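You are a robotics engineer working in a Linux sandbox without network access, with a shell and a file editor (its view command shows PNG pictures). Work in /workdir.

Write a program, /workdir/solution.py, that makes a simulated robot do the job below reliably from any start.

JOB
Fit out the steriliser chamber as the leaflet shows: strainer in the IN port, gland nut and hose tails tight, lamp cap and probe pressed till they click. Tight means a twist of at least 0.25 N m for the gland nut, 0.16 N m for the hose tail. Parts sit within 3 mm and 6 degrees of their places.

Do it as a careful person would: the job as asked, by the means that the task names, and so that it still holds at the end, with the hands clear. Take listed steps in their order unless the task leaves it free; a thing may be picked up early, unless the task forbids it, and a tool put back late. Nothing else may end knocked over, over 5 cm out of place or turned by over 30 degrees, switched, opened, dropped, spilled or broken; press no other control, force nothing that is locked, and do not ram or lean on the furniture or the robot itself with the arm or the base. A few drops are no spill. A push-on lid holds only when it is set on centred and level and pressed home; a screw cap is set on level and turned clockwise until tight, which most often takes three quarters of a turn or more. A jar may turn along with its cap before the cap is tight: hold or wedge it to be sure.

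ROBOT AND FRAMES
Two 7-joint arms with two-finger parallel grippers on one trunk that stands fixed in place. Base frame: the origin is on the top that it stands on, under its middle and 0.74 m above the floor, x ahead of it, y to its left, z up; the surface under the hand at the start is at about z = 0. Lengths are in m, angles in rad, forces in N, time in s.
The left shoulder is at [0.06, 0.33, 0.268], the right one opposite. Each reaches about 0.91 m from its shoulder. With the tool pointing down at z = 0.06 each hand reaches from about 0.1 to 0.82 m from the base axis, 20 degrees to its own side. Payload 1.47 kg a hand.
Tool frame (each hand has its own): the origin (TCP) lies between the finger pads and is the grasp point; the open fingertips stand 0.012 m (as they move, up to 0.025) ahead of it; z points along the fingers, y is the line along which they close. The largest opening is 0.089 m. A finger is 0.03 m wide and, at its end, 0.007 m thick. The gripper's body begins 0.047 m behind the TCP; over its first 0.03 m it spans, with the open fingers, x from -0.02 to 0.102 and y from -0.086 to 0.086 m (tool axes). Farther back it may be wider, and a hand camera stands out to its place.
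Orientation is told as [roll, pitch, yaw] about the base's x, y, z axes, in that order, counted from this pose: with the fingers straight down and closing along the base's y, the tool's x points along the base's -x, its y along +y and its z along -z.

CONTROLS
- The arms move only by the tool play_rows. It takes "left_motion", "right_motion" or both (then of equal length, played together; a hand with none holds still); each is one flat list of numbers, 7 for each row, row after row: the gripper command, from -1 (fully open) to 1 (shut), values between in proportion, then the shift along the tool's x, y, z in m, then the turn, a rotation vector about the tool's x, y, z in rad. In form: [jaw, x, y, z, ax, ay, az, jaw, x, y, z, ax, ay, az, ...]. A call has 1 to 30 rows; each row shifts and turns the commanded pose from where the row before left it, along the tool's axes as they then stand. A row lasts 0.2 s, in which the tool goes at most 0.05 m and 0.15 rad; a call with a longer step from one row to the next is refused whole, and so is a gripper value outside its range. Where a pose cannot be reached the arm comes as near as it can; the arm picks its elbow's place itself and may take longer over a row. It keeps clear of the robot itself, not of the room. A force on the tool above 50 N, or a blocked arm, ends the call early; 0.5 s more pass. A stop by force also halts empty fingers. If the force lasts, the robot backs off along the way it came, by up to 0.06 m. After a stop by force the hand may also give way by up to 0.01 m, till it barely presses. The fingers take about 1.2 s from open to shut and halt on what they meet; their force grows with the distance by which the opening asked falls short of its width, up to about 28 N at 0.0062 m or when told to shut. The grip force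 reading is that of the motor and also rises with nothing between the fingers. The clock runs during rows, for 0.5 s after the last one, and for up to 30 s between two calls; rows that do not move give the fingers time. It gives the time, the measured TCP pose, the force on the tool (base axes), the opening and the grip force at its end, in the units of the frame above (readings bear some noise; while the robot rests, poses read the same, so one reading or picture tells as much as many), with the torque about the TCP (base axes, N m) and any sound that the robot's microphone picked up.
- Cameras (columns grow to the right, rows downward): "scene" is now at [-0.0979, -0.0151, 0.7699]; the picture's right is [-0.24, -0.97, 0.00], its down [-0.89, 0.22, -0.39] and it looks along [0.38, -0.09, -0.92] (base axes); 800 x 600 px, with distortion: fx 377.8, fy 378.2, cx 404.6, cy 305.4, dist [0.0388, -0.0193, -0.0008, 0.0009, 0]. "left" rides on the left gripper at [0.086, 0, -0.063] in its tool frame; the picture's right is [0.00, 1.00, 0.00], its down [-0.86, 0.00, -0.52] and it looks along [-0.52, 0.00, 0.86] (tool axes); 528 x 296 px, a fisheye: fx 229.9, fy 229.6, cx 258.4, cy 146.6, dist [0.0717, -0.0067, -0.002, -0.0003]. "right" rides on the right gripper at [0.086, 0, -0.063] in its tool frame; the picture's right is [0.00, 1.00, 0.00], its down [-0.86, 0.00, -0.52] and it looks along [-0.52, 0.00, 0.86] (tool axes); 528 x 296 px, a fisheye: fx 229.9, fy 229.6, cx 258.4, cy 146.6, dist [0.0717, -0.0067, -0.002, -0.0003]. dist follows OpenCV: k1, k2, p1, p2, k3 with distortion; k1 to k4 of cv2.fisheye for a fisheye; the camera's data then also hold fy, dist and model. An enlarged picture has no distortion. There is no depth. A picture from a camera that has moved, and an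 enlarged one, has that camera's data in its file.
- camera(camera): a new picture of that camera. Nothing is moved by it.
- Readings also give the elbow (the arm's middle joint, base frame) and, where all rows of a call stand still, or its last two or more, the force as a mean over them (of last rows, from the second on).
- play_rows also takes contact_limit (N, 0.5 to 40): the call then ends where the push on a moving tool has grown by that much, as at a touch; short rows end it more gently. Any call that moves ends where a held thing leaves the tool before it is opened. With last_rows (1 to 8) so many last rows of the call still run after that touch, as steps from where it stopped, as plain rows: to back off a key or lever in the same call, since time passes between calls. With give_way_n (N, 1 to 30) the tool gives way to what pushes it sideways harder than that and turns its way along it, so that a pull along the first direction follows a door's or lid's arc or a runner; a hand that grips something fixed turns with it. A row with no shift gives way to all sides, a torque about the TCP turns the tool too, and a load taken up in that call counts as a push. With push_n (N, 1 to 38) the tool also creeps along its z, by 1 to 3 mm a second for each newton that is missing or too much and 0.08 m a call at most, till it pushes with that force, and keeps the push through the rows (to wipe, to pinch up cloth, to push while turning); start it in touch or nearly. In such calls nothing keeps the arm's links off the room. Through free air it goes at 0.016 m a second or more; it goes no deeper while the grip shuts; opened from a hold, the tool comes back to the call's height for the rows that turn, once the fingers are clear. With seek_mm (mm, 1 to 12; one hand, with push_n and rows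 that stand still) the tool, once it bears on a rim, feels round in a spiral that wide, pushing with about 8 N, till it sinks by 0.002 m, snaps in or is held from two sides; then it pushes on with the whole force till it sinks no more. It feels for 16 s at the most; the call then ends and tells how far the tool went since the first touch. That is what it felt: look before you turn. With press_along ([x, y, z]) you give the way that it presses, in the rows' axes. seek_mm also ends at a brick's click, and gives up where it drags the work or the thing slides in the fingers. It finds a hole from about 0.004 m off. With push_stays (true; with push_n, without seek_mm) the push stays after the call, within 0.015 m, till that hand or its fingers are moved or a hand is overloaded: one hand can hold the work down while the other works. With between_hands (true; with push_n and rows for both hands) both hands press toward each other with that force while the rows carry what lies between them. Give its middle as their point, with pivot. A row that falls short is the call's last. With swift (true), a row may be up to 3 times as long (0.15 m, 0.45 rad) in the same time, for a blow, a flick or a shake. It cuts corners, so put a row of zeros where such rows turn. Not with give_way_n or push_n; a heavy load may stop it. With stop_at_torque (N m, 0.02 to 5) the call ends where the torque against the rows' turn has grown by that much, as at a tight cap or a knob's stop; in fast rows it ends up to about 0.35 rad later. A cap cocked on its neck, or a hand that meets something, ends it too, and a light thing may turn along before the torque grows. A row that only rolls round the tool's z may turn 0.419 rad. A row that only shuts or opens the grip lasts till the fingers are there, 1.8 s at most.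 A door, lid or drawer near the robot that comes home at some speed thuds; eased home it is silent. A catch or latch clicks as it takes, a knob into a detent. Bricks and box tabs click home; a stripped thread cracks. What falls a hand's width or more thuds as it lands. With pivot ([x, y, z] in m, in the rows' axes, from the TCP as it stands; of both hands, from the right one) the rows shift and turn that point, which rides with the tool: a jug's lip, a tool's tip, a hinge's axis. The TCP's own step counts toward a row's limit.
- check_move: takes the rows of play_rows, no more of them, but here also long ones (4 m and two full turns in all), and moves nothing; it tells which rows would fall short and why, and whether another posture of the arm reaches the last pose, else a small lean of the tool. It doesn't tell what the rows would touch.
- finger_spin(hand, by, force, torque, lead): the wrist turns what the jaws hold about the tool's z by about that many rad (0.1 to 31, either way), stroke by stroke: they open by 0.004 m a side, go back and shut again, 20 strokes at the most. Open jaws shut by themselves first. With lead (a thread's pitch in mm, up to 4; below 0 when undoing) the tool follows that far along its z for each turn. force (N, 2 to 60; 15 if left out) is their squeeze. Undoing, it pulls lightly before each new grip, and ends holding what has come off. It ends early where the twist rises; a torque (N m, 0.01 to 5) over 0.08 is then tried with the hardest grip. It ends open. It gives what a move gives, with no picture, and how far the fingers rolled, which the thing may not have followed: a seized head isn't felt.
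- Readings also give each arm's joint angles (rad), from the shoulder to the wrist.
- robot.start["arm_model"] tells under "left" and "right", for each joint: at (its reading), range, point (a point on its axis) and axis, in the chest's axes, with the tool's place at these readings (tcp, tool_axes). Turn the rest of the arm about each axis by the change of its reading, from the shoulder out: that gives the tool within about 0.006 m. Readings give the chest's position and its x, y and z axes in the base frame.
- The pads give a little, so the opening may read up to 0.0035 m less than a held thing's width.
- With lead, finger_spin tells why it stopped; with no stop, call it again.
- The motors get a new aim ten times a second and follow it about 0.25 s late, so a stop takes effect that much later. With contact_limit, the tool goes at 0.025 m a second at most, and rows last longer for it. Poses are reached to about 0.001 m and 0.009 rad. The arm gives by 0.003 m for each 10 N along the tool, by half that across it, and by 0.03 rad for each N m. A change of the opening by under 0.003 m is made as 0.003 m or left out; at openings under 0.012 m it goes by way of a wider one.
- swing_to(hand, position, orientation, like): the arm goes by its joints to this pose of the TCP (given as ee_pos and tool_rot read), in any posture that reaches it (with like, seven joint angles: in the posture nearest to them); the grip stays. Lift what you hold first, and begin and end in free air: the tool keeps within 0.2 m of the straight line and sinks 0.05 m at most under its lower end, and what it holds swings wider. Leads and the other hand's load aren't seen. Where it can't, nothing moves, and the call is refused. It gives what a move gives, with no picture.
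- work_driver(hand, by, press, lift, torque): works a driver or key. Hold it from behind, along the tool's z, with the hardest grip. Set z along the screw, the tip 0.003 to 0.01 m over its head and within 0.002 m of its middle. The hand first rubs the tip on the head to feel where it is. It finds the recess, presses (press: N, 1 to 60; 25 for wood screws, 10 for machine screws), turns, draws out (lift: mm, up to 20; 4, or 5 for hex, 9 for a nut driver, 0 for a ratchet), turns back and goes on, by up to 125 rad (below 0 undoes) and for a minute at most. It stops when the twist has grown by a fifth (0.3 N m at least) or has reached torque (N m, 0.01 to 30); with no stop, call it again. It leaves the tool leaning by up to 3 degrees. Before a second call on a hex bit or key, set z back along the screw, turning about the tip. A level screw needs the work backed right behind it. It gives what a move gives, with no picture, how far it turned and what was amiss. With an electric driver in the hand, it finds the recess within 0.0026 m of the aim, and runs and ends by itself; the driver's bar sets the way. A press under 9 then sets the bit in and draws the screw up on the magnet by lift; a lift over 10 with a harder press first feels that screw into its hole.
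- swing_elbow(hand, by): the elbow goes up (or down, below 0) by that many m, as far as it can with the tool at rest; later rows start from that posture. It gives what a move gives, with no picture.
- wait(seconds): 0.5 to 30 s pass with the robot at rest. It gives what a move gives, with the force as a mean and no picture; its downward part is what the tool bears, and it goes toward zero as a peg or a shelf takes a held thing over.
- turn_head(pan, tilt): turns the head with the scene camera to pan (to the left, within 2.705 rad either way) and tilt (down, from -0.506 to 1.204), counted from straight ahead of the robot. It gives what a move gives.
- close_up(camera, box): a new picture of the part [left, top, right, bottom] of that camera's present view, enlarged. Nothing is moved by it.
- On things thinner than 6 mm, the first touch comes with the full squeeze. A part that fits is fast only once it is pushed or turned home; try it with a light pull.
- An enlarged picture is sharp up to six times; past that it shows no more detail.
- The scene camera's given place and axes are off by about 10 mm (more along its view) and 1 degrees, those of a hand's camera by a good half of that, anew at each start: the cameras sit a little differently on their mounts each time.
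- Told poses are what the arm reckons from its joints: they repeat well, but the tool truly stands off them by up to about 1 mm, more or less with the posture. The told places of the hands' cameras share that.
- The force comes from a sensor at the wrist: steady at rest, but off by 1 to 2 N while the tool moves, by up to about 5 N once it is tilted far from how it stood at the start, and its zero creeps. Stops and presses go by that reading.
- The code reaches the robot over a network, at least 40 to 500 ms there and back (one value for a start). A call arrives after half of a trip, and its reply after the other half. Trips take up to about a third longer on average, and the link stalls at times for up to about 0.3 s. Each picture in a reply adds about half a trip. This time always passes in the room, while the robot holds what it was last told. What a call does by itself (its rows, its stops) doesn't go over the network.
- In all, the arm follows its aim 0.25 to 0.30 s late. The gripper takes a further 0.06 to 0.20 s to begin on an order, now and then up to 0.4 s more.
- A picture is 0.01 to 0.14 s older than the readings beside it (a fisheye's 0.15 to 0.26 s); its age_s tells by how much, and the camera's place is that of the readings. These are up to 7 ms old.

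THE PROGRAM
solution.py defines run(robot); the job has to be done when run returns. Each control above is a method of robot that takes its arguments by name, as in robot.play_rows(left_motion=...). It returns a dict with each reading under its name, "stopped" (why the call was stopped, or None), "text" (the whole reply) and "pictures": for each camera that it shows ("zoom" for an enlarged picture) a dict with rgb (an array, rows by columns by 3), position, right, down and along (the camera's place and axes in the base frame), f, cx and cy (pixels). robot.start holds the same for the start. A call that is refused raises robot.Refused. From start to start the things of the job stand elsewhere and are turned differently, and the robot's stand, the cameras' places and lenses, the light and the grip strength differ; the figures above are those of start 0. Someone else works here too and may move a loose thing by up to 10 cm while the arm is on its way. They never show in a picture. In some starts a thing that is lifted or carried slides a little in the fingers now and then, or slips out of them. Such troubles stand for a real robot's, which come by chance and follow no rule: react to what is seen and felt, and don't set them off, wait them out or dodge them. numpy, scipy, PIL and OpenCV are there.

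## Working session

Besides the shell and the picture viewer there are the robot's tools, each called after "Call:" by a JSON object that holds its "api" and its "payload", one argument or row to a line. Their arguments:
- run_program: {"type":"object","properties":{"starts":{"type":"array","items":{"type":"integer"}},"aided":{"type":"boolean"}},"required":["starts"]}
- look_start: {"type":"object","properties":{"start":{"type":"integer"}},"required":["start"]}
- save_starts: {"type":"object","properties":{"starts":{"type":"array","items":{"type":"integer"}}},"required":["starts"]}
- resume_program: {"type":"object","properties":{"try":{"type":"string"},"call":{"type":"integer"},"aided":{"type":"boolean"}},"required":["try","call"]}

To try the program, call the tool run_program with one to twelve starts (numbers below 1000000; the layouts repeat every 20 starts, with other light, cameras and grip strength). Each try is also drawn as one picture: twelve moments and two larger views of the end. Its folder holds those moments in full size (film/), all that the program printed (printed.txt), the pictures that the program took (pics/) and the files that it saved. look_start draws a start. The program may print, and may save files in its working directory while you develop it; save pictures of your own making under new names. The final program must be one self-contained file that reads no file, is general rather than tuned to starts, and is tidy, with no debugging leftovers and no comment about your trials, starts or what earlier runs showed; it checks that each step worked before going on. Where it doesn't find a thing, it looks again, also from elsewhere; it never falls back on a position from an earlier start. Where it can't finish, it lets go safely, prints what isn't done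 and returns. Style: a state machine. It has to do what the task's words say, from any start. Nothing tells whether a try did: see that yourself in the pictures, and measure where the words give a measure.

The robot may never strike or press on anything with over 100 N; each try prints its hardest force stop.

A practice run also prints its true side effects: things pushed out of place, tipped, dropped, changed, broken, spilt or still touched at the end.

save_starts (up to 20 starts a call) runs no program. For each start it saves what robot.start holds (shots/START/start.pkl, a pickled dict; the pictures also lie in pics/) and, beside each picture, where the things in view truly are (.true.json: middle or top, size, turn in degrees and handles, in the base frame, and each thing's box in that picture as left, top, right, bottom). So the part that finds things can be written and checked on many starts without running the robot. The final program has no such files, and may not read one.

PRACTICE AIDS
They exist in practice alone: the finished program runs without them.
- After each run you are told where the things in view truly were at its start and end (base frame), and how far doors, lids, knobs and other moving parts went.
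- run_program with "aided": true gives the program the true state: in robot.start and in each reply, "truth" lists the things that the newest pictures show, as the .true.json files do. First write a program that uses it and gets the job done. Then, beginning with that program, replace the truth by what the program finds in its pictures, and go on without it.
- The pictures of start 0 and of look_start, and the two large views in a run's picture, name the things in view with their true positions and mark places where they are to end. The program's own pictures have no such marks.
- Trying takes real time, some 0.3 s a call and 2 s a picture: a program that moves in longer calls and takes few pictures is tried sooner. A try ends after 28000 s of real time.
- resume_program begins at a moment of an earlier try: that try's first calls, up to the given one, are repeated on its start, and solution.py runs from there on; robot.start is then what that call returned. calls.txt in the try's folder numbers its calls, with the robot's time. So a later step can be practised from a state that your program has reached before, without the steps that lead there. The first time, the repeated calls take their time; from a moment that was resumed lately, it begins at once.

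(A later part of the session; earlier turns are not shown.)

Call:
{"api": "run_program", "payload": {
  "starts": [5,6,8,9,11,12,13,14,15,16],
  "aided": true
}}

```text
start 5: the program ran to its end; ended at 1240 s after 596 calls; force stops 0; side effects: none; picture: runs/032_start5/film.png
truly, at the start (base frame, m): quartz sleeve middle [0.194, 0.188, 0.056], turned -55.0 degrees; sleeve seal middle [0.334, -0.496, 0.004], turned 28.0 degrees; purple lamp middle [0.225, 0.143, 0.065], turned -55.0 degrees; inlet strainer middle [0.166, -0.022, 0.016], turned 2.0 degrees; gland nut middle [0.332, -0.324, 0.011], turned -142.0 degrees; lamp cap middle [0.172, -0.518, 0.016], turned -30.0 degrees; hose tail middle [0.181, -0.452, 0.016], turned 56.0 degrees; hose tail middle [0.212, -0.332, 0.016], turned -39.0 degrees; temperature probe middle [0.354, 0.036, 0.01], turned -104.0 degrees; lamp block middle [0.237, 0.127, 0.014], turned -55.0 degrees; leaflet middle [0.555, -0.24, 0.133], turned -93.0 degrees; thread tape middle [0.57, 0.28, 0.008], turned -90.0 degrees
truly, at the end (base frame, m): quartz sleeve middle [0.319, -0.171, 0.068], turned 47.0 degrees; sleeve seal middle [0.32, -0.17, 0.109], turned 47.0 degrees; purple lamp middle [0.32, -0.17, 0.081], turned -130.0 degrees; inlet strainer middle [0.32, -0.09, 0.05], turned -75.0 degrees; gland nut middle [0.32, -0.17, 0.108], turned -81.0 degrees; lamp cap middle [0.32, -0.17, 0.134], turned -16.0 degrees; hose tail middle [0.32, -0.09, 0.071], turned -134.0 degrees; hose tail middle [0.32, -0.25, 0.105], turned 84.0 degrees; temperature probe middle [0.262, -0.17, 0.057], turned 93.0 degrees; parts box middle [0.58, -0.63, 0.058], turned -96.0 degrees
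INSERT: the quartz sleeve is not in the hand
INSERT: the temperature probe is not in the hand
The chamber is fitted out.

start 6: the program ran to its end; ended at 532 s after 258 calls; force stops 0; side effects: none; picture: runs/032_start6/film.png
truly, at the start (base frame, m): quartz sleeve middle [0.354, 0.326, 0.056], turned -99.0 degrees; sleeve seal middle [0.225, -0.236, 0.004], turned 173.0 degrees; purple lamp middle [0.345, 0.272, 0.065], turned -99.0 degrees; inlet strainer middle [0.32, 0.394, 0.016], turned 119.0 degrees; gland nut middle [0.241, -0.32, 0.011], turned -165.0 degrees; lamp cap middle [0.151, -0.384, 0.016], turned -144.0 degrees; hose tail middle [0.048, -0.139, 0.016], turned 27.0 degrees; hose tail middle [0.406, -0.202, 0.016], turned -78.0 degrees; temperature probe middle [0.21, 0.166, 0.01], turned 114.0 degrees; leaflet middle [0.557, -0.077, 0.133], turned -87.0 degrees; lamp block middle [0.342, 0.252, 0.014], turned -99.0 degrees
truly, at the end (base frame, m): quartz sleeve middle [0.321, -0.02, 0.068], turned -114.0 degrees; sleeve seal middle [-0.032, -0.253, 0.017], turned 25.0 degrees; purple lamp middle [0.345, 0.272, 0.065], turned -99.0 degrees; inlet strainer middle [0.32, 0.394, 0.016], turned 119.0 degrees; gland nut middle [0.241, -0.32, 0.011], turned -165.0 degrees; lamp cap middle [0.151, -0.384, 0.016], turned -144.0 degrees; hose tail middle [0.048, -0.139, 0.016], turned 27.0 degrees; hose tail middle [0.406, -0.202, 0.016], turned -78.0 degrees; temperature probe middle [0.21, 0.166, 0.01], turned 114.0 degrees
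INSERT: the sleeve seal is not in the hand
FIND_PARTS: the sleeve seal is not to be found
Not done: seal over the sleeve; gland nut tight; lamp in the sleeve; lamp cap clicked on; strainer in the IN port; hose tail tight on IN; hose tail tight on OUT; probe clicked in

start 8: the program ran to its end; ended at 393 s after 242 calls; force stops 0; side effects: none; picture: runs/032_start8/film.png
truly, at the start (base frame, m): quartz sleeve middle [0.36, 0.262, 0.056], turned -83.0 degrees; sleeve seal middle [0.169, -0.3, 0.004], turned 54.0 degrees; purple lamp middle [0.367, 0.208, 0.065], turned -83.0 degrees; inlet strainer middle [0.221, -0.093, 0.016], turned 134.0 degrees; gland nut middle [0.117, -0.209, 0.011], turned -179.0 degrees; lamp cap middle [0.379, -0.461, 0.016], turned 150.0 degrees; hose tail middle [0.434, -0.31, 0.016], turned -58.0 degrees; hose tail middle [0.344, -0.573, 0.016], turned 80.0 degrees; temperature probe middle [0.239, 0.08, 0.01], turned 111.0 degrees; lamp block middle [0.369, 0.188, 0.014], turned -83.0 degrees; leaflet middle [0.618, -0.114, 0.133], turned -89.0 degrees
truly, at the end (base frame, m): quartz sleeve middle [0.37, -0.12, 0.068], turned 180.0 degrees; sleeve seal middle [0.432, -0.109, 0.01], turned -177.0 degrees; purple lamp middle [0.367, 0.208, 0.065], turned -83.0 degrees; inlet strainer middle [0.221, -0.093, 0.016], turned 134.0 degrees; gland nut middle [0.117, -0.209, 0.011], turned -179.0 degrees; lamp cap middle [0.379, -0.461, 0.016], turned 150.0 degrees; hose tail middle [0.434, -0.31, 0.016], turned -58.0 degrees; hose tail middle [0.344, -0.573, 0.016], turned 80.0 degrees; temperature probe middle [0.239, 0.08, 0.01], turned 111.0 degrees
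Not done: seal over the sleeve; gland nut tight; lamp in the sleeve; lamp cap clicked on; strainer in the IN port; hose tail tight on IN; hose tail tight on OUT; probe clicked in

start 9: the program ran to its end; ended at 1120 s after 611 calls; force stops 0; side effects: none; picture: runs/032_start9/film.png
truly, at the start (base frame, m): quartz sleeve middle [0.289, 0.122, 0.056], turned -73.0 degrees; sleeve seal middle [0.513, -0.497, 0.004], turned -111.0 degrees; purple lamp middle [0.306, 0.069, 0.065], turned -73.0 degrees; inlet strainer middle [0.483, 0.014, 0.016], turned 44.0 degrees; gland nut middle [0.408, -0.318, 0.011], turned -38.0 degrees; lamp cap middle [0.347, -0.601, 0.016], turned -106.0 degrees; hose tail middle [0.162, -0.211, 0.016], turned 111.0 degrees; hose tail middle [0.246, -0.327, 0.016], turned 135.0 degrees; temperature probe middle [0.26, -0.121, 0.01], turned 43.0 degrees; lamp block middle [0.311, 0.05, 0.014], turned -73.0 degrees
truly, at the end (base frame, m): quartz sleeve middle [0.369, -0.17, 0.068], turned -68.0 degrees; sleeve seal middle [0.37, -0.17, 0.109], turned -90.0 degrees; purple lamp middle [0.369, -0.17, 0.081], turned -133.0 degrees; inlet strainer middle [0.37, -0.09, 0.05], turned 75.0 degrees; gland nut middle [0.37, -0.17, 0.108], turned -6.0 degrees; lamp cap middle [0.37, -0.17, 0.134], turned 29.0 degrees; hose tail middle [0.37, -0.25, 0.105], turned -115.0 degrees; hose tail middle [0.37, -0.09, 0.071], turned -105.0 degrees; temperature probe middle [0.312, -0.17, 0.057], turned 156.0 degrees
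TAKE: the fingers met something on the way to the gland nut
TAKE: the hose tail is not where it was
The chamber is fitted out.

start 11: the program ran to its end; ended at 936 s after 398 calls; force stops 0; side effects: none; picture: runs/032_start11/film.png
truly, at the start (base frame, m): quartz sleeve middle [0.271, 0.258, 0.056], turned -82.0 degrees; sleeve seal middle [0.15, -0.288, 0.004], turned 170.0 degrees; purple lamp middle [0.279, 0.204, 0.065], turned -82.0 degrees; inlet strainer middle [0.201, 0.021, 0.016], turned 118.0 degrees; gland nut middle [0.398, -0.102, 0.011], turned -74.0 degrees; lamp cap middle [0.392, -0.387, 0.016], turned 35.0 degrees; hose tail middle [0.215, -0.065, 0.016], turned -105.0 degrees; hose tail middle [0.219, -0.182, 0.016], turned -90.0 degrees; temperature probe middle [0.4, 0.099, 0.01], turned -9.0 degrees; leaflet middle [0.557, -0.061, 0.133], turned -94.0 degrees; lamp block middle [0.281, 0.184, 0.014], turned -82.0 degrees; thread tape middle [0.57, 0.33, 0.008], turned -90.0 degrees
truly, at the end (base frame, m): quartz sleeve middle [0.32, -0.119, 0.068], turned -66.0 degrees; sleeve seal middle [0.32, -0.12, 0.109], turned 144.0 degrees; purple lamp middle [0.389, -0.055, 0.015], turned 99.0 degrees; inlet strainer middle [0.201, 0.021, 0.016], turned 118.0 degrees; gland nut middle [0.32, -0.12, 0.108], turned -120.0 degrees; lamp cap middle [0.392, -0.387, 0.016], turned 35.0 degrees; hose tail middle [0.215, -0.065, 0.016], turned -105.0 degrees; hose tail middle [0.219, -0.182, 0.016], turned -90.0 degrees; temperature probe middle [0.4, 0.099, 0.01], turned -9.0 degrees; parts box middle [0.58, -0.58, 0.058], turned -96.0 degrees
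TAKE: the sleeve seal is not in the hand
TAKE: the right hand stopped in row 1 (right hand): the held thing left the tool; the commanded pose is now the measured one
INSERT: the purple lamp is not in the hand
CHOOSE: there is no way to take the purple lamp
CHOOSE: there is no way to take the purple lamp
CHOOSE: there is no way to take the purple lamp
CHOOSE: there is no way to take the purple lamp
CHOOSE: there is no way to take the purple lamp
Not done: lamp in the sleeve; lamp cap clicked on; strainer in the IN port; hose tail tight on IN; hose tail tight on OUT; probe clicked in

start 12: the program ran to its end; ended at 1213 s after 610 calls; force stops 0; side effects: none; picture: runs/032_start12/film.png
truly, at the start (base frame, m): quartz sleeve middle [0.382, 0.191, 0.056], turned -122.0 degrees; sleeve seal middle [0.202, -0.309, 0.004], turned -149.0 degrees; purple lamp middle [0.353, 0.144, 0.065], turned -122.0 degrees; inlet strainer middle [0.51, 0.077, 0.016], turned 27.0 degrees; gland nut middle [0.435, -0.293, 0.011], turned -110.0 degrees; lamp cap middle [0.329, -0.249, 0.016], turned 43.0 degrees; hose tail middle [0.354, -0.582, 0.016], turned -159.0 degrees; hose tail middle [0.136, -0.458, 0.016], turned -156.0 degrees; temperature probe middle [0.162, -0.16, 0.01], turned 158.0 degrees; lamp block middle [0.342, 0.127, 0.014], turned -122.0 degrees; leaflet middle [0.614, -0.184, 0.133], turned -90.0 degrees
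truly, at the end (base frame, m): quartz sleeve middle [0.37, -0.121, 0.068], turned -121.0 degrees; sleeve seal middle [0.37, -0.12, 0.109], turned -39.0 degrees; purple lamp middle [0.369, -0.121, 0.081], turned 178.0 degrees; inlet strainer middle [0.37, -0.04, 0.05], turned -75.0 degrees; gland nut middle [0.37, -0.12, 0.108], turned -65.0 degrees; lamp cap middle [0.37, -0.12, 0.134], turned -13.0 degrees; hose tail middle [0.37, -0.04, 0.071], turned -38.0 degrees; hose tail middle [0.37, -0.2, 0.105], turned 173.0 degrees; temperature probe middle [0.312, -0.12, 0.058], turned 150.0 degrees
INSERT: the lamp cap is not in the hand
INSERT: the inlet strainer is not in the hand
The chamber is fitted out.

start 13: the program ran to its end; ended at 1142 s after 548 calls; force stops 1, the hardest at 50 N; side effects: none; picture: runs/032_start13/film.png
truly, at the start (base frame, m): quartz sleeve middle [0.268, 0.218, 0.056], turned -94.0 degrees; sleeve seal middle [0.52, -0.35, 0.004], turned 60.0 degrees; purple lamp middle [0.263, 0.163, 0.065], turned -94.0 degrees; inlet strainer middle [0.471, -0.082, 0.016], turned -105.0 degrees; gland nut middle [0.285, -0.411, 0.011], turned 58.0 degrees; lamp cap middle [0.308, -0.338, 0.016], turned -117.0 degrees; hose tail middle [0.206, -0.052, 0.016], turned 49.0 degrees; hose tail middle [0.433, -0.21, 0.016], turned 62.0 degrees; temperature probe middle [0.56, 0.239, 0.01], turned 164.0 degrees; lamp block middle [0.262, 0.143, 0.014], turned -94.0 degrees; leaflet middle [0.594, -0.08, 0.133], turned -89.0 degrees
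truly, at the end (base frame, m): quartz sleeve middle [0.37, -0.07, 0.068], turned -95.0 degrees; sleeve seal middle [0.37, -0.07, 0.109], turned 146.0 degrees; purple lamp middle [0.369, -0.07, 0.081], turned -139.0 degrees; inlet strainer middle [0.37, 0.01, 0.05], turned -120.0 degrees; gland nut middle [0.37, -0.07, 0.108], turned 169.0 degrees; lamp cap middle [0.37, -0.07, 0.134], turned -76.0 degrees; hose tail middle [0.37, -0.15, 0.105], turned -179.0 degrees; hose tail middle [0.37, 0.01, 0.071], turned -108.0 degrees; temperature probe middle [0.312, -0.07, 0.057], turned 179.0 degrees
TAKE: the right hand stopped in row 6 (right hand): the held thing left the tool; the commanded pose is now the measured one
The chamber is fitted out.

start 14: the program ran to its end; ended at 2551 s after 1089 calls; force stops 1, the hardest at 50 N; side effects: none; picture: runs/032_start14/film.png
truly, at the start (base frame, m): quartz sleeve middle [0.342, 0.267, 0.056], turned -81.0 degrees; sleeve seal middle [0.206, -0.312, 0.004], turned 164.0 degrees; purple lamp middle [0.351, 0.213, 0.065], turned -81.0 degrees; inlet strainer middle [0.163, 0.21, 0.016], turned 50.0 degrees; gland nut middle [0.156, -0.106, 0.011], turned -87.0 degrees; lamp cap middle [0.375, -0.338, 0.016], turned 154.0 degrees; hose tail middle [0.146, 0.048, 0.016], turned 123.0 degrees; hose tail middle [0.396, -0.098, 0.016], turned -59.0 degrees; temperature probe middle [0.267, 0.102, 0.01], turned 134.0 degrees; leaflet middle [0.545, -0.069, 0.133], turned -91.0 degrees; thread tape middle [0.57, 0.38, 0.008], turned -90.0 degrees; pipe tee middle [0.608, 0.474, 0.013], turned -60.0 degrees; lamp block middle [0.355, 0.193, 0.014], turned -81.0 degrees
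truly, at the end (base frame, m): quartz sleeve middle [0.32, -0.07, 0.068], turned -109.0 degrees; purple lamp middle [0.32, -0.071, 0.081], turned -81.0 degrees; inlet strainer middle [0.32, 0.01, 0.05], turned 7.0 degrees; gland nut middle [0.32, -0.07, 0.108], turned -87.0 degrees; lamp cap middle [0.32, -0.07, 0.134], turned -95.0 degrees; hose tail middle [0.16, 0.101, 0.023], turned -101.0 degrees; hose tail middle [0.319, -0.32, 0.015], turned 150.0 degrees; temperature probe middle [0.267, 0.102, 0.01], turned 134.0 degrees; parts box middle [0.58, -0.53, 0.058], turned -96.0 degrees
TAKE: the sleeve seal is not in the hand
INSERT: the sleeve seal is not in the hand
SCREW: the left hand fell short
CHECK: no free way for the left arm
CHECK: the left arm's swing fell short: stopped (left hand): the force on the tool passed its limit at 50 N (the readings are from after the stop); the commanded pose is now the measured one
INSERT: the lamp cap is not in the hand
TAKE: no free way for the left arm
TAKE: the hose tail is not where it was
TAKE: the hose tail is not where it was
TAKE: the hose tail is not where it was
TAKE: the hose tail is not where it was
TAKE: the hose tail is not where it was
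TAKE: the hose tail is not where it was
TAKE: the hose tail is not where it was
TAKE: the hose tail is not where it was
TAKE: the hose tail is not where it was
TAKE: the hose tail is not where it was
FIND_PARTS: the time is up
Not done: hose tail tight on IN; hose tail tight on OUT; probe clicked in

start 15: the program ran to its end; ended at 422 s after 237 calls; force stops 0; side effects: none; picture: runs/032_start15/film.png
truly, at the start (base frame, m): quartz sleeve middle [0.422, 0.292, 0.056], turned -101.0 degrees; sleeve seal middle [0.455, -0.017, 0.004], turned 69.0 degrees; purple lamp middle [0.411, 0.238, 0.065], turned -101.0 degrees; inlet strainer middle [0.273, 0.072, 0.016], turned 110.0 degrees; gland nut middle [0.199, -0.316, 0.011], turned -112.0 degrees; lamp cap middle [0.317, -0.166, 0.016], turned 26.0 degrees; hose tail middle [0.418, -0.156, 0.016], turned 44.0 degrees; hose tail middle [0.325, -0.277, 0.016], turned -22.0 degrees; temperature probe middle [0.542, 0.26, 0.01], turned 95.0 degrees; leaflet middle [0.603, -0.079, 0.133], turned -87.0 degrees; lamp block middle [0.407, 0.219, 0.014], turned -101.0 degrees
truly, at the end (base frame, m): quartz sleeve middle [0.37, -0.02, 0.068], turned -117.0 degrees; sleeve seal middle [0.37, -0.02, 0.109], turned 93.0 degrees; purple lamp middle [0.411, 0.238, 0.065], turned -101.0 degrees; inlet strainer middle [0.273, 0.072, 0.016], turned 110.0 degrees; gland nut middle [0.137, -0.057, 0.011], turned 152.0 degrees; lamp cap middle [0.317, -0.166, 0.016], turned 26.0 degrees; hose tail middle [0.418, -0.156, 0.016], turned 44.0 degrees; hose tail middle [0.325, -0.277, 0.016], turned -22.0 degrees; temperature probe middle [0.542, 0.26, 0.01], turned 95.0 degrees
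TAKE: the left hand stopped in row 5 (left hand): the held thing left the tool; the commanded pose is now the measured one
INSERT: the gland nut is not in the hand
Not done: gland nut tight; lamp in the sleeve; lamp cap clicked on; strainer in the IN port; hose tail tight on IN; hose tail tight on OUT; probe clicked in

start 16: the program ran to its end; ended at 1678 s after 788 calls; force stops 0; side effects: none; picture: runs/032_start16/film.png
truly, at the start (base frame, m): quartz sleeve middle [0.315, 0.351, 0.056], turned -119.0 degrees; sleeve seal middle [0.162, -0.149, 0.004], turned 4.0 degrees; purple lamp middle [0.288, 0.302, 0.065], turned -119.0 degrees; inlet strainer middle [0.452, 0.238, 0.016], turned -50.0 degrees; gland nut middle [0.173, -0.28, 0.011], turned 115.0 degrees; lamp cap middle [0.429, -0.06, 0.016], turned -109.0 degrees; hose tail middle [0.344, -0.078, 0.016], turned -98.0 degrees; hose tail middle [0.277, -0.193, 0.016], turned -179.0 degrees; temperature probe middle [0.236, 0.04, 0.01], turned -57.0 degrees; lamp block middle [0.279, 0.285, 0.014], turned -119.0 degrees; leaflet middle [0.606, 0.038, 0.133], turned -87.0 degrees
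truly, at the end (base frame, m): quartz sleeve middle [0.37, 0.08, 0.068], turned -14.0 degrees; sleeve seal middle [0.37, 0.08, 0.109], turned 76.0 degrees; purple lamp middle [0.37, 0.08, 0.081], turned 32.0 degrees; inlet strainer middle [0.37, 0.16, 0.05], turned -52.0 degrees; gland nut middle [0.37, 0.08, 0.108], turned 115.0 degrees; lamp cap middle [0.37, 0.08, 0.134], turned -76.0 degrees; hose tail middle [0.37, 0.0, 0.105], turned 55.0 degrees; hose tail middle [0.37, 0.16, 0.071], turned 26.0 degrees; temperature probe middle [0.312, 0.08, 0.057], turned -180.0 degrees
INSERT: the quartz sleeve is not in the hand
TAKE: the quartz sleeve is not where it was
TAKE: the quartz sleeve is not where it was
INSERT: the purple lamp is not in the hand
SET_DOWN: the left arm's swing fell short: stopped (left hand): the held thing left the tool; the commanded pose is now the measured one
The chamber is fitted out.
```

```bash
cd /workdir && cat st.sh lg.sh && for s in 5 6 8 9 11 12 13 14 15 16; do echo -n "$s: "; grep STATE runs/032_start$s/log.txt | tail -1; done; N=200 W=220 ./st.sh 032_start8
```

```text
#!/bin/bash
# st.sh run [from-pattern] [grep] : terse state lines
cd /workdir
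for r in runs/$1*; do echo "== $r"; sed -n "/${2:-.}/,\$p" $r/log.txt | grep -v "^  #" | grep "${3:-.}" | sed -e 's/array//g' -e 's/np.float64//g' -e 's/  */ /g' -e 's/, /,/g' -e 's/\[ /[/g' -e 's/ \]/]/g' | cut -c1-${W:-170} | awk '!(/^ASSIGN/ && a){print} {a=/^ASSIGN/}' | head -${N:-200}; done
#!/bin/bash
# lg.sh run from-pattern [n]
sed -n "/$2/,\$p" /workdir/runs/$1/log.txt | grep -v "# pic\|check_move" | sed -e "s/\(left\|right\) joints allow a turn about the tool's z of: \[[^]]*\]//" -e 's/play_ //' -e "s/'contact_limit'/cl/" -e 's/array//g' -e 's/, /,/g' -e 's/  */ /g' | cut -c1-${4:-300} | head -${3:-60}
5: STATE leave leave call 590 time 1229.7 real 3996 cpu 220 MB 400
6: STATE leave seal call 254 time 523.5 real 1608 cpu 141 MB 400
8: STATE leave seal call 239 time 384.8 real 1287 cpu 69 MB 400
9: STATE leave leave call 607 time 1109.3 real 3700 cpu 199 MB 400
11: STATE leave lamp call 396 time 915.0 real 3202 cpu 584 MB 400
12: STATE leave leave call 605 time 1204.5 real 3888 cpu 181 MB 399
13: STATE leave leave call 546 time 1135.2 real 3737 cpu 151 MB 400
14: STATE leave tail call 1085 time 2543.6 real 7511 cpu 1212 MB 400
15: STATE leave nut call 233 time 410.9 real 1494 cpu 221 MB 399
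16: STATE leave leave call 785 time 1671.9 real 5370 cpu 602 MB 400
== runs/032_start8
START 8
STATE look_round sleeve call 0 time 0.0 real 0 cpu 0 MB 95
BOXES (([366.8,190.2]),97) [([628.5,-579.2])] leaflet [617.9 -110.8] chamber [368.2 -118.5]
STATE calibrate sleeve call 5 time 9.8 real 36 cpu 6 MB 400
CAL left 0.46 [-3.4 3.3 -0.5] [-0.0039 0.0025 -0.0061] [369.3 -120.5 0.] 0.0031 [0.04 0.01 5.4]
CAL right 0.47 [2.2 0.7 3.4] [-0.0046 0.0015 0.0001] [369.6 -120.2 0.] -0.0024 [0. -0.01 5.58]
STATE find_parts sleeve call 32 time 53.8 real 166 cpu 9 MB 400
BOXES (([370.3,188.7]),96) [([629.6,-581.1])] leaflet [620.1 -112.7] chamber [369.6 -120.2]
ASSIGN sleeve:0.66@361,262 seal:0.93@168,-300 nut:0.81@116,-208 lamp:0.76@367,208 cap:0.87@379,-462 strainer:0.75@221,-93 tail:0.63@433,-311 tail:0.47@341,-572 probe:0.41@240,80
STATE choose sleeve call 51 time 98.7 real 387 cpu 51 MB 400
PLAN quartz sleeve left tilt 0.0 cost 1.6 fits True take [361.1 262.5 120.4] put [369.6 -120.2 132.4]
STATE take sleeve call 51 time 98.7 real 404 cpu 56 MB 400
LOCATE quartz sleeve True 0.57 [360.5 262.1 56.] err [0.5 0.1 0.] (0,[0.006,0.106]) [0. 0.]
STATE insert sleeve call 59 time 124.0 real 469 cpu 56 MB 400
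MEASURE quartz sleeve 0.28 mouth-nom [-0.3 0.2 -0.2] foot-mouth [0.6 -0.3 14.1] axis [0.005 0.002] est-true (([-0.2,-0.5,-0.1]),0)
INSERTED quartz sleeve in the neck [0.8 -0.1 18.6]
STATE check sleeve call 69 time 141.7 real 543 cpu 57 MB 400
INSPECT quartz sleeve 0.51 1.0 (([-0. ,-0.1,-0.4]),([0.,-80.])) true ([0.37,-0.12,0.068],(0.0),0)
STATE choose seal call 72 time 144.5 real 555 cpu 57 MB 400
PLAN sleeve seal right tilt -0.5 cost 2.5 fits False take [169.2 -300.1 30.7] put [321. -360.6 30.7]
STATE take seal call 72 time 144.5 real 556 cpu 59 MB 400
LOCATE sleeve seal True 0.7 [168.4 -301. 4.] err [-0.6 -1. 0.] (0,[0.0,0.008]) [0. 0.]
STATE set_down seal call 85 time 172.7 real 637 cpu 59 MB 400
STATE choose seal call 90 time 182.6 real 676 cpu 59 MB 400
PLAN sleeve seal right tilt 0.0 cost 1.6 fits True take [320.9 -360.3 26.4] put [369.6 -120.2 138.4]
STATE take seal call 90 time 182.6 real 677 cpu 59 MB 400
LOCATE sleeve seal True 0.74 [320.7 -360.6 4.] err [-1.3 -0.6 0.] (0,[0.0,0.008]) [0. 0.]
STATE insert seal call 102 time 202.2 real 732 cpu 60 MB 400
MEASURE sleeve seal 0.53 mouth-nom [-0.1 -0.2 -0.5] foot-mouth [-0.5 0.6 15.5] axis [0.003 -0.004] est-true (([-0.9,0.2,-1.]),0)
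INSERTED seal over the sleeve [0.4 0.1 117.7]
STATE check seal call 110 time 213.0 real 776 cpu 60 MB 400
INSPECT sleeve seal 0.66 1.0 (([0.2,-0.8,8.7]),([33.,-83.])) true ([0.37,-0.123,0.117],(8.0),32)
STATE press seal call 113 time 215.6 real 787 cpu 60 MB 400
EASED 4.9
STATE check seal call 125 time 234.4 real 846 cpu 60 MB 400
INSPECT sleeve seal 0.64 0.94 (([0.5,-1.6,8.7]),([33.,-87.])) true ([0.371,-0.123,0.117],(8.0),32)
STATE press seal call 128 time 236.5 real 854 cpu 61 MB 400
EASED 4.8
STATE check seal call 140 time 253.8 real 900 cpu 61 MB 400
INSPECT sleeve seal 0.64 0.96 (([0.4,-1.3,8.3]),([33.,-87.])) true ([0.371,-0.123,0.117],(8.0),32)
STATE press seal call 143 time 255.9 real 908 cpu 61 MB 400
EASED 5.5
STATE check seal call 155 time 273.6 real 960 cpu 61 MB 400
INSPECT sleeve seal 0.24 0.17 False true ([0.386,-0.108,0.109],(0.0),90)
INSPECT sleeve seal 0.35 0.0 False true ([0.386,-0.108,0.109],(0.0),90)
INSPECT sleeve seal 0.48 0.0 (([0.2,-0.4,2.9]),([14.,108.])) true ([0.386,-0.108,0.109],(0.0),90)
STATE press seal call 164 time 285.8 real 996 cpu 63 MB 400
EASED -0.8
STATE check seal call 171 time 298.0 real 1025 cpu 63 MB 400
INSPECT sleeve seal 0.24 0.0 False true ([0.432,-0.109,0.01],(-99.0),159)
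INSPECT sleeve seal 0.39 0.0 False true ([0.432,-0.109,0.01],(-99.0),159)
INSPECT sleeve seal 0.47 0.0 (([0.3,-0.6,2.8]),([14.,108.])) true ([0.432,-0.109,0.01],(-99.0),159)
STATE press seal call 181 time 307.8 real 1057 cpu 65 MB 400
EASED -0.8
STATE check seal call 188 time 320.2 real 1087 cpu 65 MB 400
INSPECT sleeve seal 0.24 0.0 False true ([0.432,-0.109,0.01],(-99.0),159)
INSPECT sleeve seal 0.39 0.0 False true ([0.432,-0.109,0.01],(-99.0),159)
INSPECT sleeve seal 0.47 0.0 (([0.3,-0.5,2.8]),([14.,109.])) true ([0.432,-0.109,0.01],(-99.0),159)
STATE press seal call 198 time 329.7 real 1120 cpu 66 MB 400
EASED -0.7
STATE check seal call 205 time 341.7 real 1154 cpu 66 MB 400
INSPECT sleeve seal 0.25 0.0 False true ([0.432,-0.109,0.01],(-99.0),159)
INSPECT sleeve seal 0.38 0.0 False true ([0.432,-0.109,0.01],(-99.0),159)
INSPECT sleeve seal 0.46 0.0 (([0.2,-0.5,2.9]),([14.,108.])) true ([0.432,-0.109,0.01],(-99.0),159)
STATE press seal call 215 time 351.1 real 1188 cpu 67 MB 400
EASED -0.6
STATE check seal call 222 time 363.2 real 1216 cpu 68 MB 400
INSPECT sleeve seal 0.25 0.0 False true ([0.432,-0.109,0.01],(-99.0),159)
INSPECT sleeve seal 0.37 0.0 False true ([0.432,-0.109,0.01],(-99.0),159)
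INSPECT sleeve seal 0.46 0.0 (([0.1,-0.7,2.8]),([14.,108.])) true ([0.432,-0.109,0.01],(-99.0),159)
STATE press seal call 232 time 372.9 real 1248 cpu 69 MB 400
EASED -0.3
STATE leave seal call 239 time 384.8 real 1287 cpu 69 MB 400
PRINT Not done: seal over the sleeve; gland nut tight; lamp in the sleeve; lamp cap clicked on; strainer in the IN port; hose tail tight on IN; hose tail tight on OUT; probe clicked in
```

```bash
cd /workdir && cat src/k_hands.py
```

```text
# ---------------------------------------------------------------- what the hands do

STILL = [np.zeros(6)] * 2
STROKE = 2.85       # the most that a part is turned with one grip


def feel_to(arm, goal, limit=4.0, step=0.0015):
    """Goes slowly to the goal; tells whether it touched something on the way."""
    stopped = arm.glide(goal, step=step, contact_limit=limit)
    if stopped and "left the tool" in stopped:
        raise Setback(f"the {arm.hand} hand lost what it held")
    return bool(stopped)


def lower(arm, depth, limit=4.0, step=0.0015):
    return depth > 0 and feel_to(arm, shifted(arm.aim, -UP * depth), limit, step)


def rise(arm, height):
    arm.move(shifted(arm.aim, UP * height))


def reach_for(arm, tool, kind):
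    """Goes slowly to a pose at a part; a touch at the very end is the surface that the part rests on."""
    if feel_to(arm, tool, step=0.003):
        if not same_pose(arm.aim, tool, 0.002, 0.1):
            raise Setback(f"the fingers met something on the way to the {kind.name}")
        rise(arm, 0.001)


def close_on(arm, kind, span):
    arm.grip(span - kind.squeeze)
    if kind is not SEAL and abs(arm.width - span) > 0.0035:
        raise Setback(f"the fingers did not close on the {kind.name}")


def foot_of(arm):
    """The height of the held part's foot."""
    return (arm.tool @ arm.hold)[2, 3]


def upright_at(arm, foot):
    """The aim that stands the held part upright with its foot at the point."""
    held = arm.aim @ arm.hold
    return pose(foot, frame_along(held[:3, 2]).T @ held[:3, :3]) @ inverse(arm.hold)


def seek(arm):
    """Lets the arm feel round for the hole that the held part bears beside."""
    arm.play(STILL, push_n=8, seek_mm=4, press_along=(-UP @ arm.aim[:3, :3]).tolist())
    arm.aim = arm.tool


def tighten(arm, idle, torque):
    """Turns the gripped part on by small steps; tells whether its twist reached the torque and stayed there."""
    for steps in range(16):
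        arm.glide(arm.aim @ pose(np.zeros(3), about_z(0.03)))
        if arm.twist - idle >= torque:
            arm.rig.settle()
            if arm.twist - idle >= 0.85 * torque:
                return True
        if steps > 6 and arm.twist - idle < 0.07:
            break
    return False


class Hands:
    def __init__(self, world, planner, eyes):
        self.world, self.planner, self.eyes = world, planner, eyes

    def approach(self, part, plan):
        """Goes to the part and looks at it and its neighbours; tells whether the planned grip still suits."""
        arm, expected = plan.arm, part.frame
        self.world.park(self.world.rig.other(arm))
        arm.grip(plan.opening)
        self.world.travel(arm, plan.take.above, plan.take.joints)
        if not self.eyes.locate(arm, part):
            raise Setback(f"the {part.kind.name} is not where it was")
        for other in self.world.parts:
            loose = other is not part and not other.fitted and other.frame is not None and not other.in_block
            if loose and length(other.middle - part.middle) < 0.08:
                self.eyes.locate(arm, other, 0.01)
        planned = plan.take.tool
        tool = part.frame @ inverse(expected) @ planned
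        for trial, distance, angle in ((tool, 0.025, 0.3), (planned, 0.0015, 0.08)):
            reach = same_pose(tool, planned, distance, angle) and self.planner.best(
                arm, trial[None], plan.opening, self.planner.lift_for(part), part)
            if reach and reach.cost < plan.take.cost + 0.8:
                plan.take = reach
                return True
        return False

    def take(self, part, plan):
        arm, kind, reach = plan.arm, part.kind, plan.take
        arm.move(reach.above)
        reach_for(arm, reach.tool, kind)
        if kind is SEAL:
            arm.grip(kind.width + 0.008)
            if lower(arm, 0.006, 2.5, 0.0007):
                rise(arm, 0.0012)
        close_on(arm, kind, kind.span(plan.grasp))
        arm.part, arm.hold = part, inverse(plan.grasp)
        arm.move(reach.above, step=0.012)
        self.make_sure(arm)

    def shove(self, part, plan):
        arm, reach = plan.arm, plan.take
        arm.move(reach.above)
        reach_for(arm, reach.tool, part.kind)
        begin = arm.aim
        feel_to(arm, shifted(begin, plan.shove), 6, 0.003)
        frame = shifted(part.frame, (arm.aim - begin)[:3, 3])
        part.frame = part.kind.settled(frame, self.world.floor(part.kind.middle(frame)))
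        feel_to(arm, begin, 6, 0.005)
        arm.move(reach.above, step=0.012)

    @staticmethod
    def make_sure(arm):
        if not arm.holding:
            raise Setback(f"the {arm.part.kind.name} is not in the hand")

    def carry(self, arm, reach):
        self.world.travel(arm, reach.above, reach.joints)
        self.make_sure(arm)

    @staticmethod
    def let_go(arm):
        part, arm.part = arm.part, None
        part.frame = arm.tool @ arm.hold
        arm.grip(part.kind.span(inverse(arm.hold)) + 0.008)

    def set_down(self, arm, reach):
        """Lowers the held part from above the reach until it bears, and leaves it there."""
        part = arm.part
        near = shifted(reach.tool, 0.2 * (reach.above - reach.tool)[:3, 3])
        if feel_to(arm, near, step=0.003) and part.kind.hole:
            seek(arm)
        feel_to(arm, shifted(reach.tool, UP * -0.004), 2.5)
        self.let_go(arm)
        part.frame = part.kind.settled(part.frame, max(part.kind.lowest(reach.tool @ arm.hold), 0))
        part.moves += 1
        arm.move(reach.above)

    def put_back(self, arm, plan):
        """Returns the held part to where it was taken from, or else to an open place, or else to whatever is below."""
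        part = arm.part
        frames = [shifted(part.frame, (spot - part.middle) * [1, 1, 0]) for spot in self.planner.free_spots(part, 3)]
        reaches = [plan.take]
        if frames and not part.in_block:
            reaches.append(self.planner.best(arm, np.array(frames) @ plan.grasp, plan.opening, 0.05, part))
        for reach in filter(None, reaches):
            try:
                self.carry(arm, reach)
            except Unreachable:
                continue
            self.set_down(arm, reach)
            return
        lower(arm, part.kind.lowest(arm.aim @ arm.hold), step=0.003)

    def line_up(self, arm, step):
        """Brings the held part upright to just over its way in; returns where that begins."""
        for _ in range(3):
            mouth = self.eyes.measure(arm, step)
            goal = upright_at(arm, mouth + UP * 0.014)
            if same_pose(goal, arm.aim, 0.003, 0.02):
                break
            arm.move(goal)
        arm.move(upright_at(arm, mouth + UP * 0.004))
        return mouth

    def insert(self, arm, step, deep):
        """Lowers the held part into its place until its foot is that deep or it bears; returns the place."""
        for _ in range(3):
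            mouth = self.line_up(arm, step)
            over, inside = arm.aim, step.inside + mouth[2] - step.entry
            if step.kind is SEAL:
                lower(arm, foot_of(arm) - mouth[2] + 0.0005, 2.5, 0.0007)
                return mouth
            for _ in range(2):
                if lower(arm, foot_of(arm) - max(inside - 0.004, deep)) and foot_of(arm) > inside:
                    seek(arm)
                else:
                    break
            if foot_of(arm) < inside and length(((arm.tool @ arm.hold)[:3, 3] - mouth)[:2]) < 0.007:
                if not step.torque and not step.press:
                    if lower(arm, foot_of(arm) - deep - 0.006, 4, 0.003):
                        lower(arm, foot_of(arm) - deep - 0.006, 8)
                    lower(arm, foot_of(arm) - deep, 3)
                elif step.press:
                    lower(arm, foot_of(arm) - deep, 5)
                return mouth
            arm.move(shifted(over, UP * 0.01), step=0.006)
            self.make_sure(arm)
        raise Setback(f"the {step.kind.name} does not go in")

    def window(self, arm, part, tool):
        """How far the tool can roll back and forth from this pose without touching anything."""
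        rolls = np.arange(-60, 61) * 0.1
        joints = arm.chain.solve(tool, arm.joints)[0] + np.outer(rolls, np.eye(7)[6])
        other = self.world.rig.other(arm)
        solids = self.world.things(part) + self.world.arm_solids(other, other.joints)
        tools = tool @ pose(np.zeros(3), about_z(rolls))
        tips, rest, links = self.world.clearance(arm, tools, joints, part.kind.width + 0.008, solids)
        free = (tips > 0) & (rest > 0.002) & (links > -0.005)
        free &= (joints[:, 6] > arm.chain.low[6] + 0.15) & (joints[:, 6] < arm.chain.high[6] - 0.15)
        free[60] = True
        runs = ndimage.label(free)[0]
        return rolls[runs == runs[60]][[0, -1]]

    def grip_in_place(self, arm, part):
        """Brings the open fingers round a part that stands in the chamber."""
        grasp, opening = grasp_frame(part.kind, part.frame, 0, None), part.kind.width + 0.008
        reach_for(arm, self.hover(arm, part, grips_on(part.frame[None], grasp), opening, 0.04), part.kind)

    def screw(self, arm, step, part, place):
        """Turns a part that sits on its thread clockwise, stroke by stroke, until it is tight."""
        kind, lead = step.kind, step.pitch / (2 * np.pi)
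        grasp = grasp_frame(kind, np.eye(4), 0, None)
        first_foot = foot_of(arm) if arm.part else part.frame[2, 3]
        yaw = yaw_of(arm.aim) + np.pi

        def tool_at(roll, foot):
            return pose([*place[:2], max(foot, step.home)], about_z(yaw - roll)) @ grasp
        low, high = self.window(arm, part, tool_at(0, step.home))
        if high - low < 0.5:
            raise Unreachable(f"the {arm.hand} hand has no room to turn the {kind.name}")
        roll, turned = 0.0, 0.0
        if arm.part:
            roll = turned = min(high, 1.5)
            axis = pose(place - UP * lead * roll, about_z(-roll)) @ pose(-place)
            if arm.glide(axis @ arm.aim, angle=0.1, stop_at_torque=0.12):
                roll = turned = wrap(yaw - yaw_of(arm.aim) - np.pi)
            self.let_go(arm)
        low = max(low, min(high, roll + 1.5) - STROKE)
        high = min(high, low + STROKE)
        stiff = False
        for _ in range(int(40 / (high - low))):
            arm.move(tool_at(low, first_foot - lead * turned), angle=0.35)
            idle = arm.twist
            close_on(arm, kind, kind.width)
            if stiff:
                tight = tighten(arm, idle, step.torque)
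                stiff = arm.twist - idle > 0.12
            else:
                goal = tool_at(high, first_foot - lead * (turned + high - low))
                tight, stiff = False, bool(arm.glide(goal, angle=0.1, stop_at_torque=0.12))
            turned += wrap(yaw - low - STROKE / 2 - yaw_of(arm.aim) - np.pi) + STROKE / 2
            D['turned'] = turned, arm.twist - idle, low, high
            arm.grip(kind.width + 0.008)
            if tight:
                return
        raise Setback(f"the {kind.name} does not get tight")

    def hover(self, arm, part, tools, opening, height):
        """Brings the fingers to that height over the handiest of the poses, which it returns."""
        reach = self.planner.best(arm, tools, opening, height + 0.01, part)
        if not reach:
            raise Unreachable(f"the {arm.hand} hand cannot get at the {part.kind.name}")
        arm.grip(opening)
        self.world.travel(arm, reach.above, reach.joints)
        rise(arm, -0.01)
        return reach.tool

    def over_top(self, arm, step, part):
        """Brings the shut fingertips just over a part in the chamber; returns the tool's height with the part at home."""
        home = seat_of(step, arm.chamber)[:3, 3] + UP * (step.kind.height + fingertip(0))
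        self.hover(arm, part, pose(home + UP * 0.001, [tool_rotation(yaw) for yaw in SPINS]), 0.0,
                   max(part.frame[2, 3] - step.home, 0) + 0.005)
        return home[2]

    def nudge_down(self, arm, step, part):
        """Pushes lightly on a part that has not slid all the way in."""
        home, over = self.over_top(arm, step, part), arm.aim
        if lower(arm, arm.aim[2, 3] - home, 4, 0.001):
            lower(arm, arm.aim[2, 3] - home, 8, 0.001)
        D['pressed'] = arm.tool[2, 3] - home, 0
        arm.move(shifted(over, UP * 0.01))

    def click_home(self, arm, step, part):
        """Presses the part down, harder and harder; tells whether it clicked, or else bears the hardest push at its depth.

        The arm bends aside under the load, which would jam the part, so the aim follows any push from the side."""
        rig = self.world.rig
        home, over, idle, clicks = self.over_top(arm, step, part), arm.aim, arm.force, rig.clicks
        lower(arm, arm.aim[2, 3] - home, 5, 0.001)
        for _ in range(26):
            load = arm.force - idle
            if rig.clicks > clicks or load[2] > 45.5 or arm.tool[2, 3] < home - 0.003:
                break
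            if arm.glide(shifted(arm.aim, vec(*0.0002 * load[:2], -np.clip(0.0003 * (48 - load[2]), 0.001, 0.0025)))):
                break
        done = rig.clicks > clicks or abs(arm.tool[2, 3] - home) < 0.0005
        D['pressed'] = arm.tool[2, 3] - home, rig.clicks - clicks
        arm.move(shifted(over, UP * 0.01), step=0.012)
        return done

    def ease_on(self, arm, step, part):
        """Strokes the high side of a tipped seal outward over the sleeve's rim, then pushes it down beside the sleeve."""
        lean, bearing = attitude(part.frame)
        low_side, rim = vec(math.cos(bearing), math.sin(bearing), 0), apply(arm.chamber, UP[None] * step.entry)[0]
        yaws = bearing + np.pi / 2 + np.add.outer([0, np.pi], [0, -0.3, 0.3]).ravel() if lean > 0.1 else SPINS
        top = part.middle[2] + 0.0165 * math.sin(lean) + 0.004 - rim[2]
        tools = pose(rim + UP * (fingertip(0) + 0.001), [tool_rotation(yaw) for yaw in yaws])
        over_rim = self.hover(arm, part, tools, 0.0, max(top, 0) + 0.003)
        if part.middle[2] > rim[2] - 0.004:
            arm.move(shifted(arm.aim, -0.003 * low_side * (lean > 0.1)))
            for _ in range(2):
                if not feel_to(arm, shifted(over_rim, -0.009 * low_side * (lean > 0.1)), 6, 0.001):
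                    break
            rise(arm, 0.008)
        opening = SLEEVE.width + 0.003
        arm.grip(opening)
        arm.move(shifted(over_rim, UP * (0.008 + fingertip(opening) - fingertip(0))))
        lower(arm, arm.aim[2, 3] - fingertip(opening) - step.home - SEAL.height + 0.001, 5, 0.001)
        D['pressed'] = arm.tool[2, 3] - fingertip(opening) - step.home - SEAL.height, 0
        rise(arm, 0.02)
```

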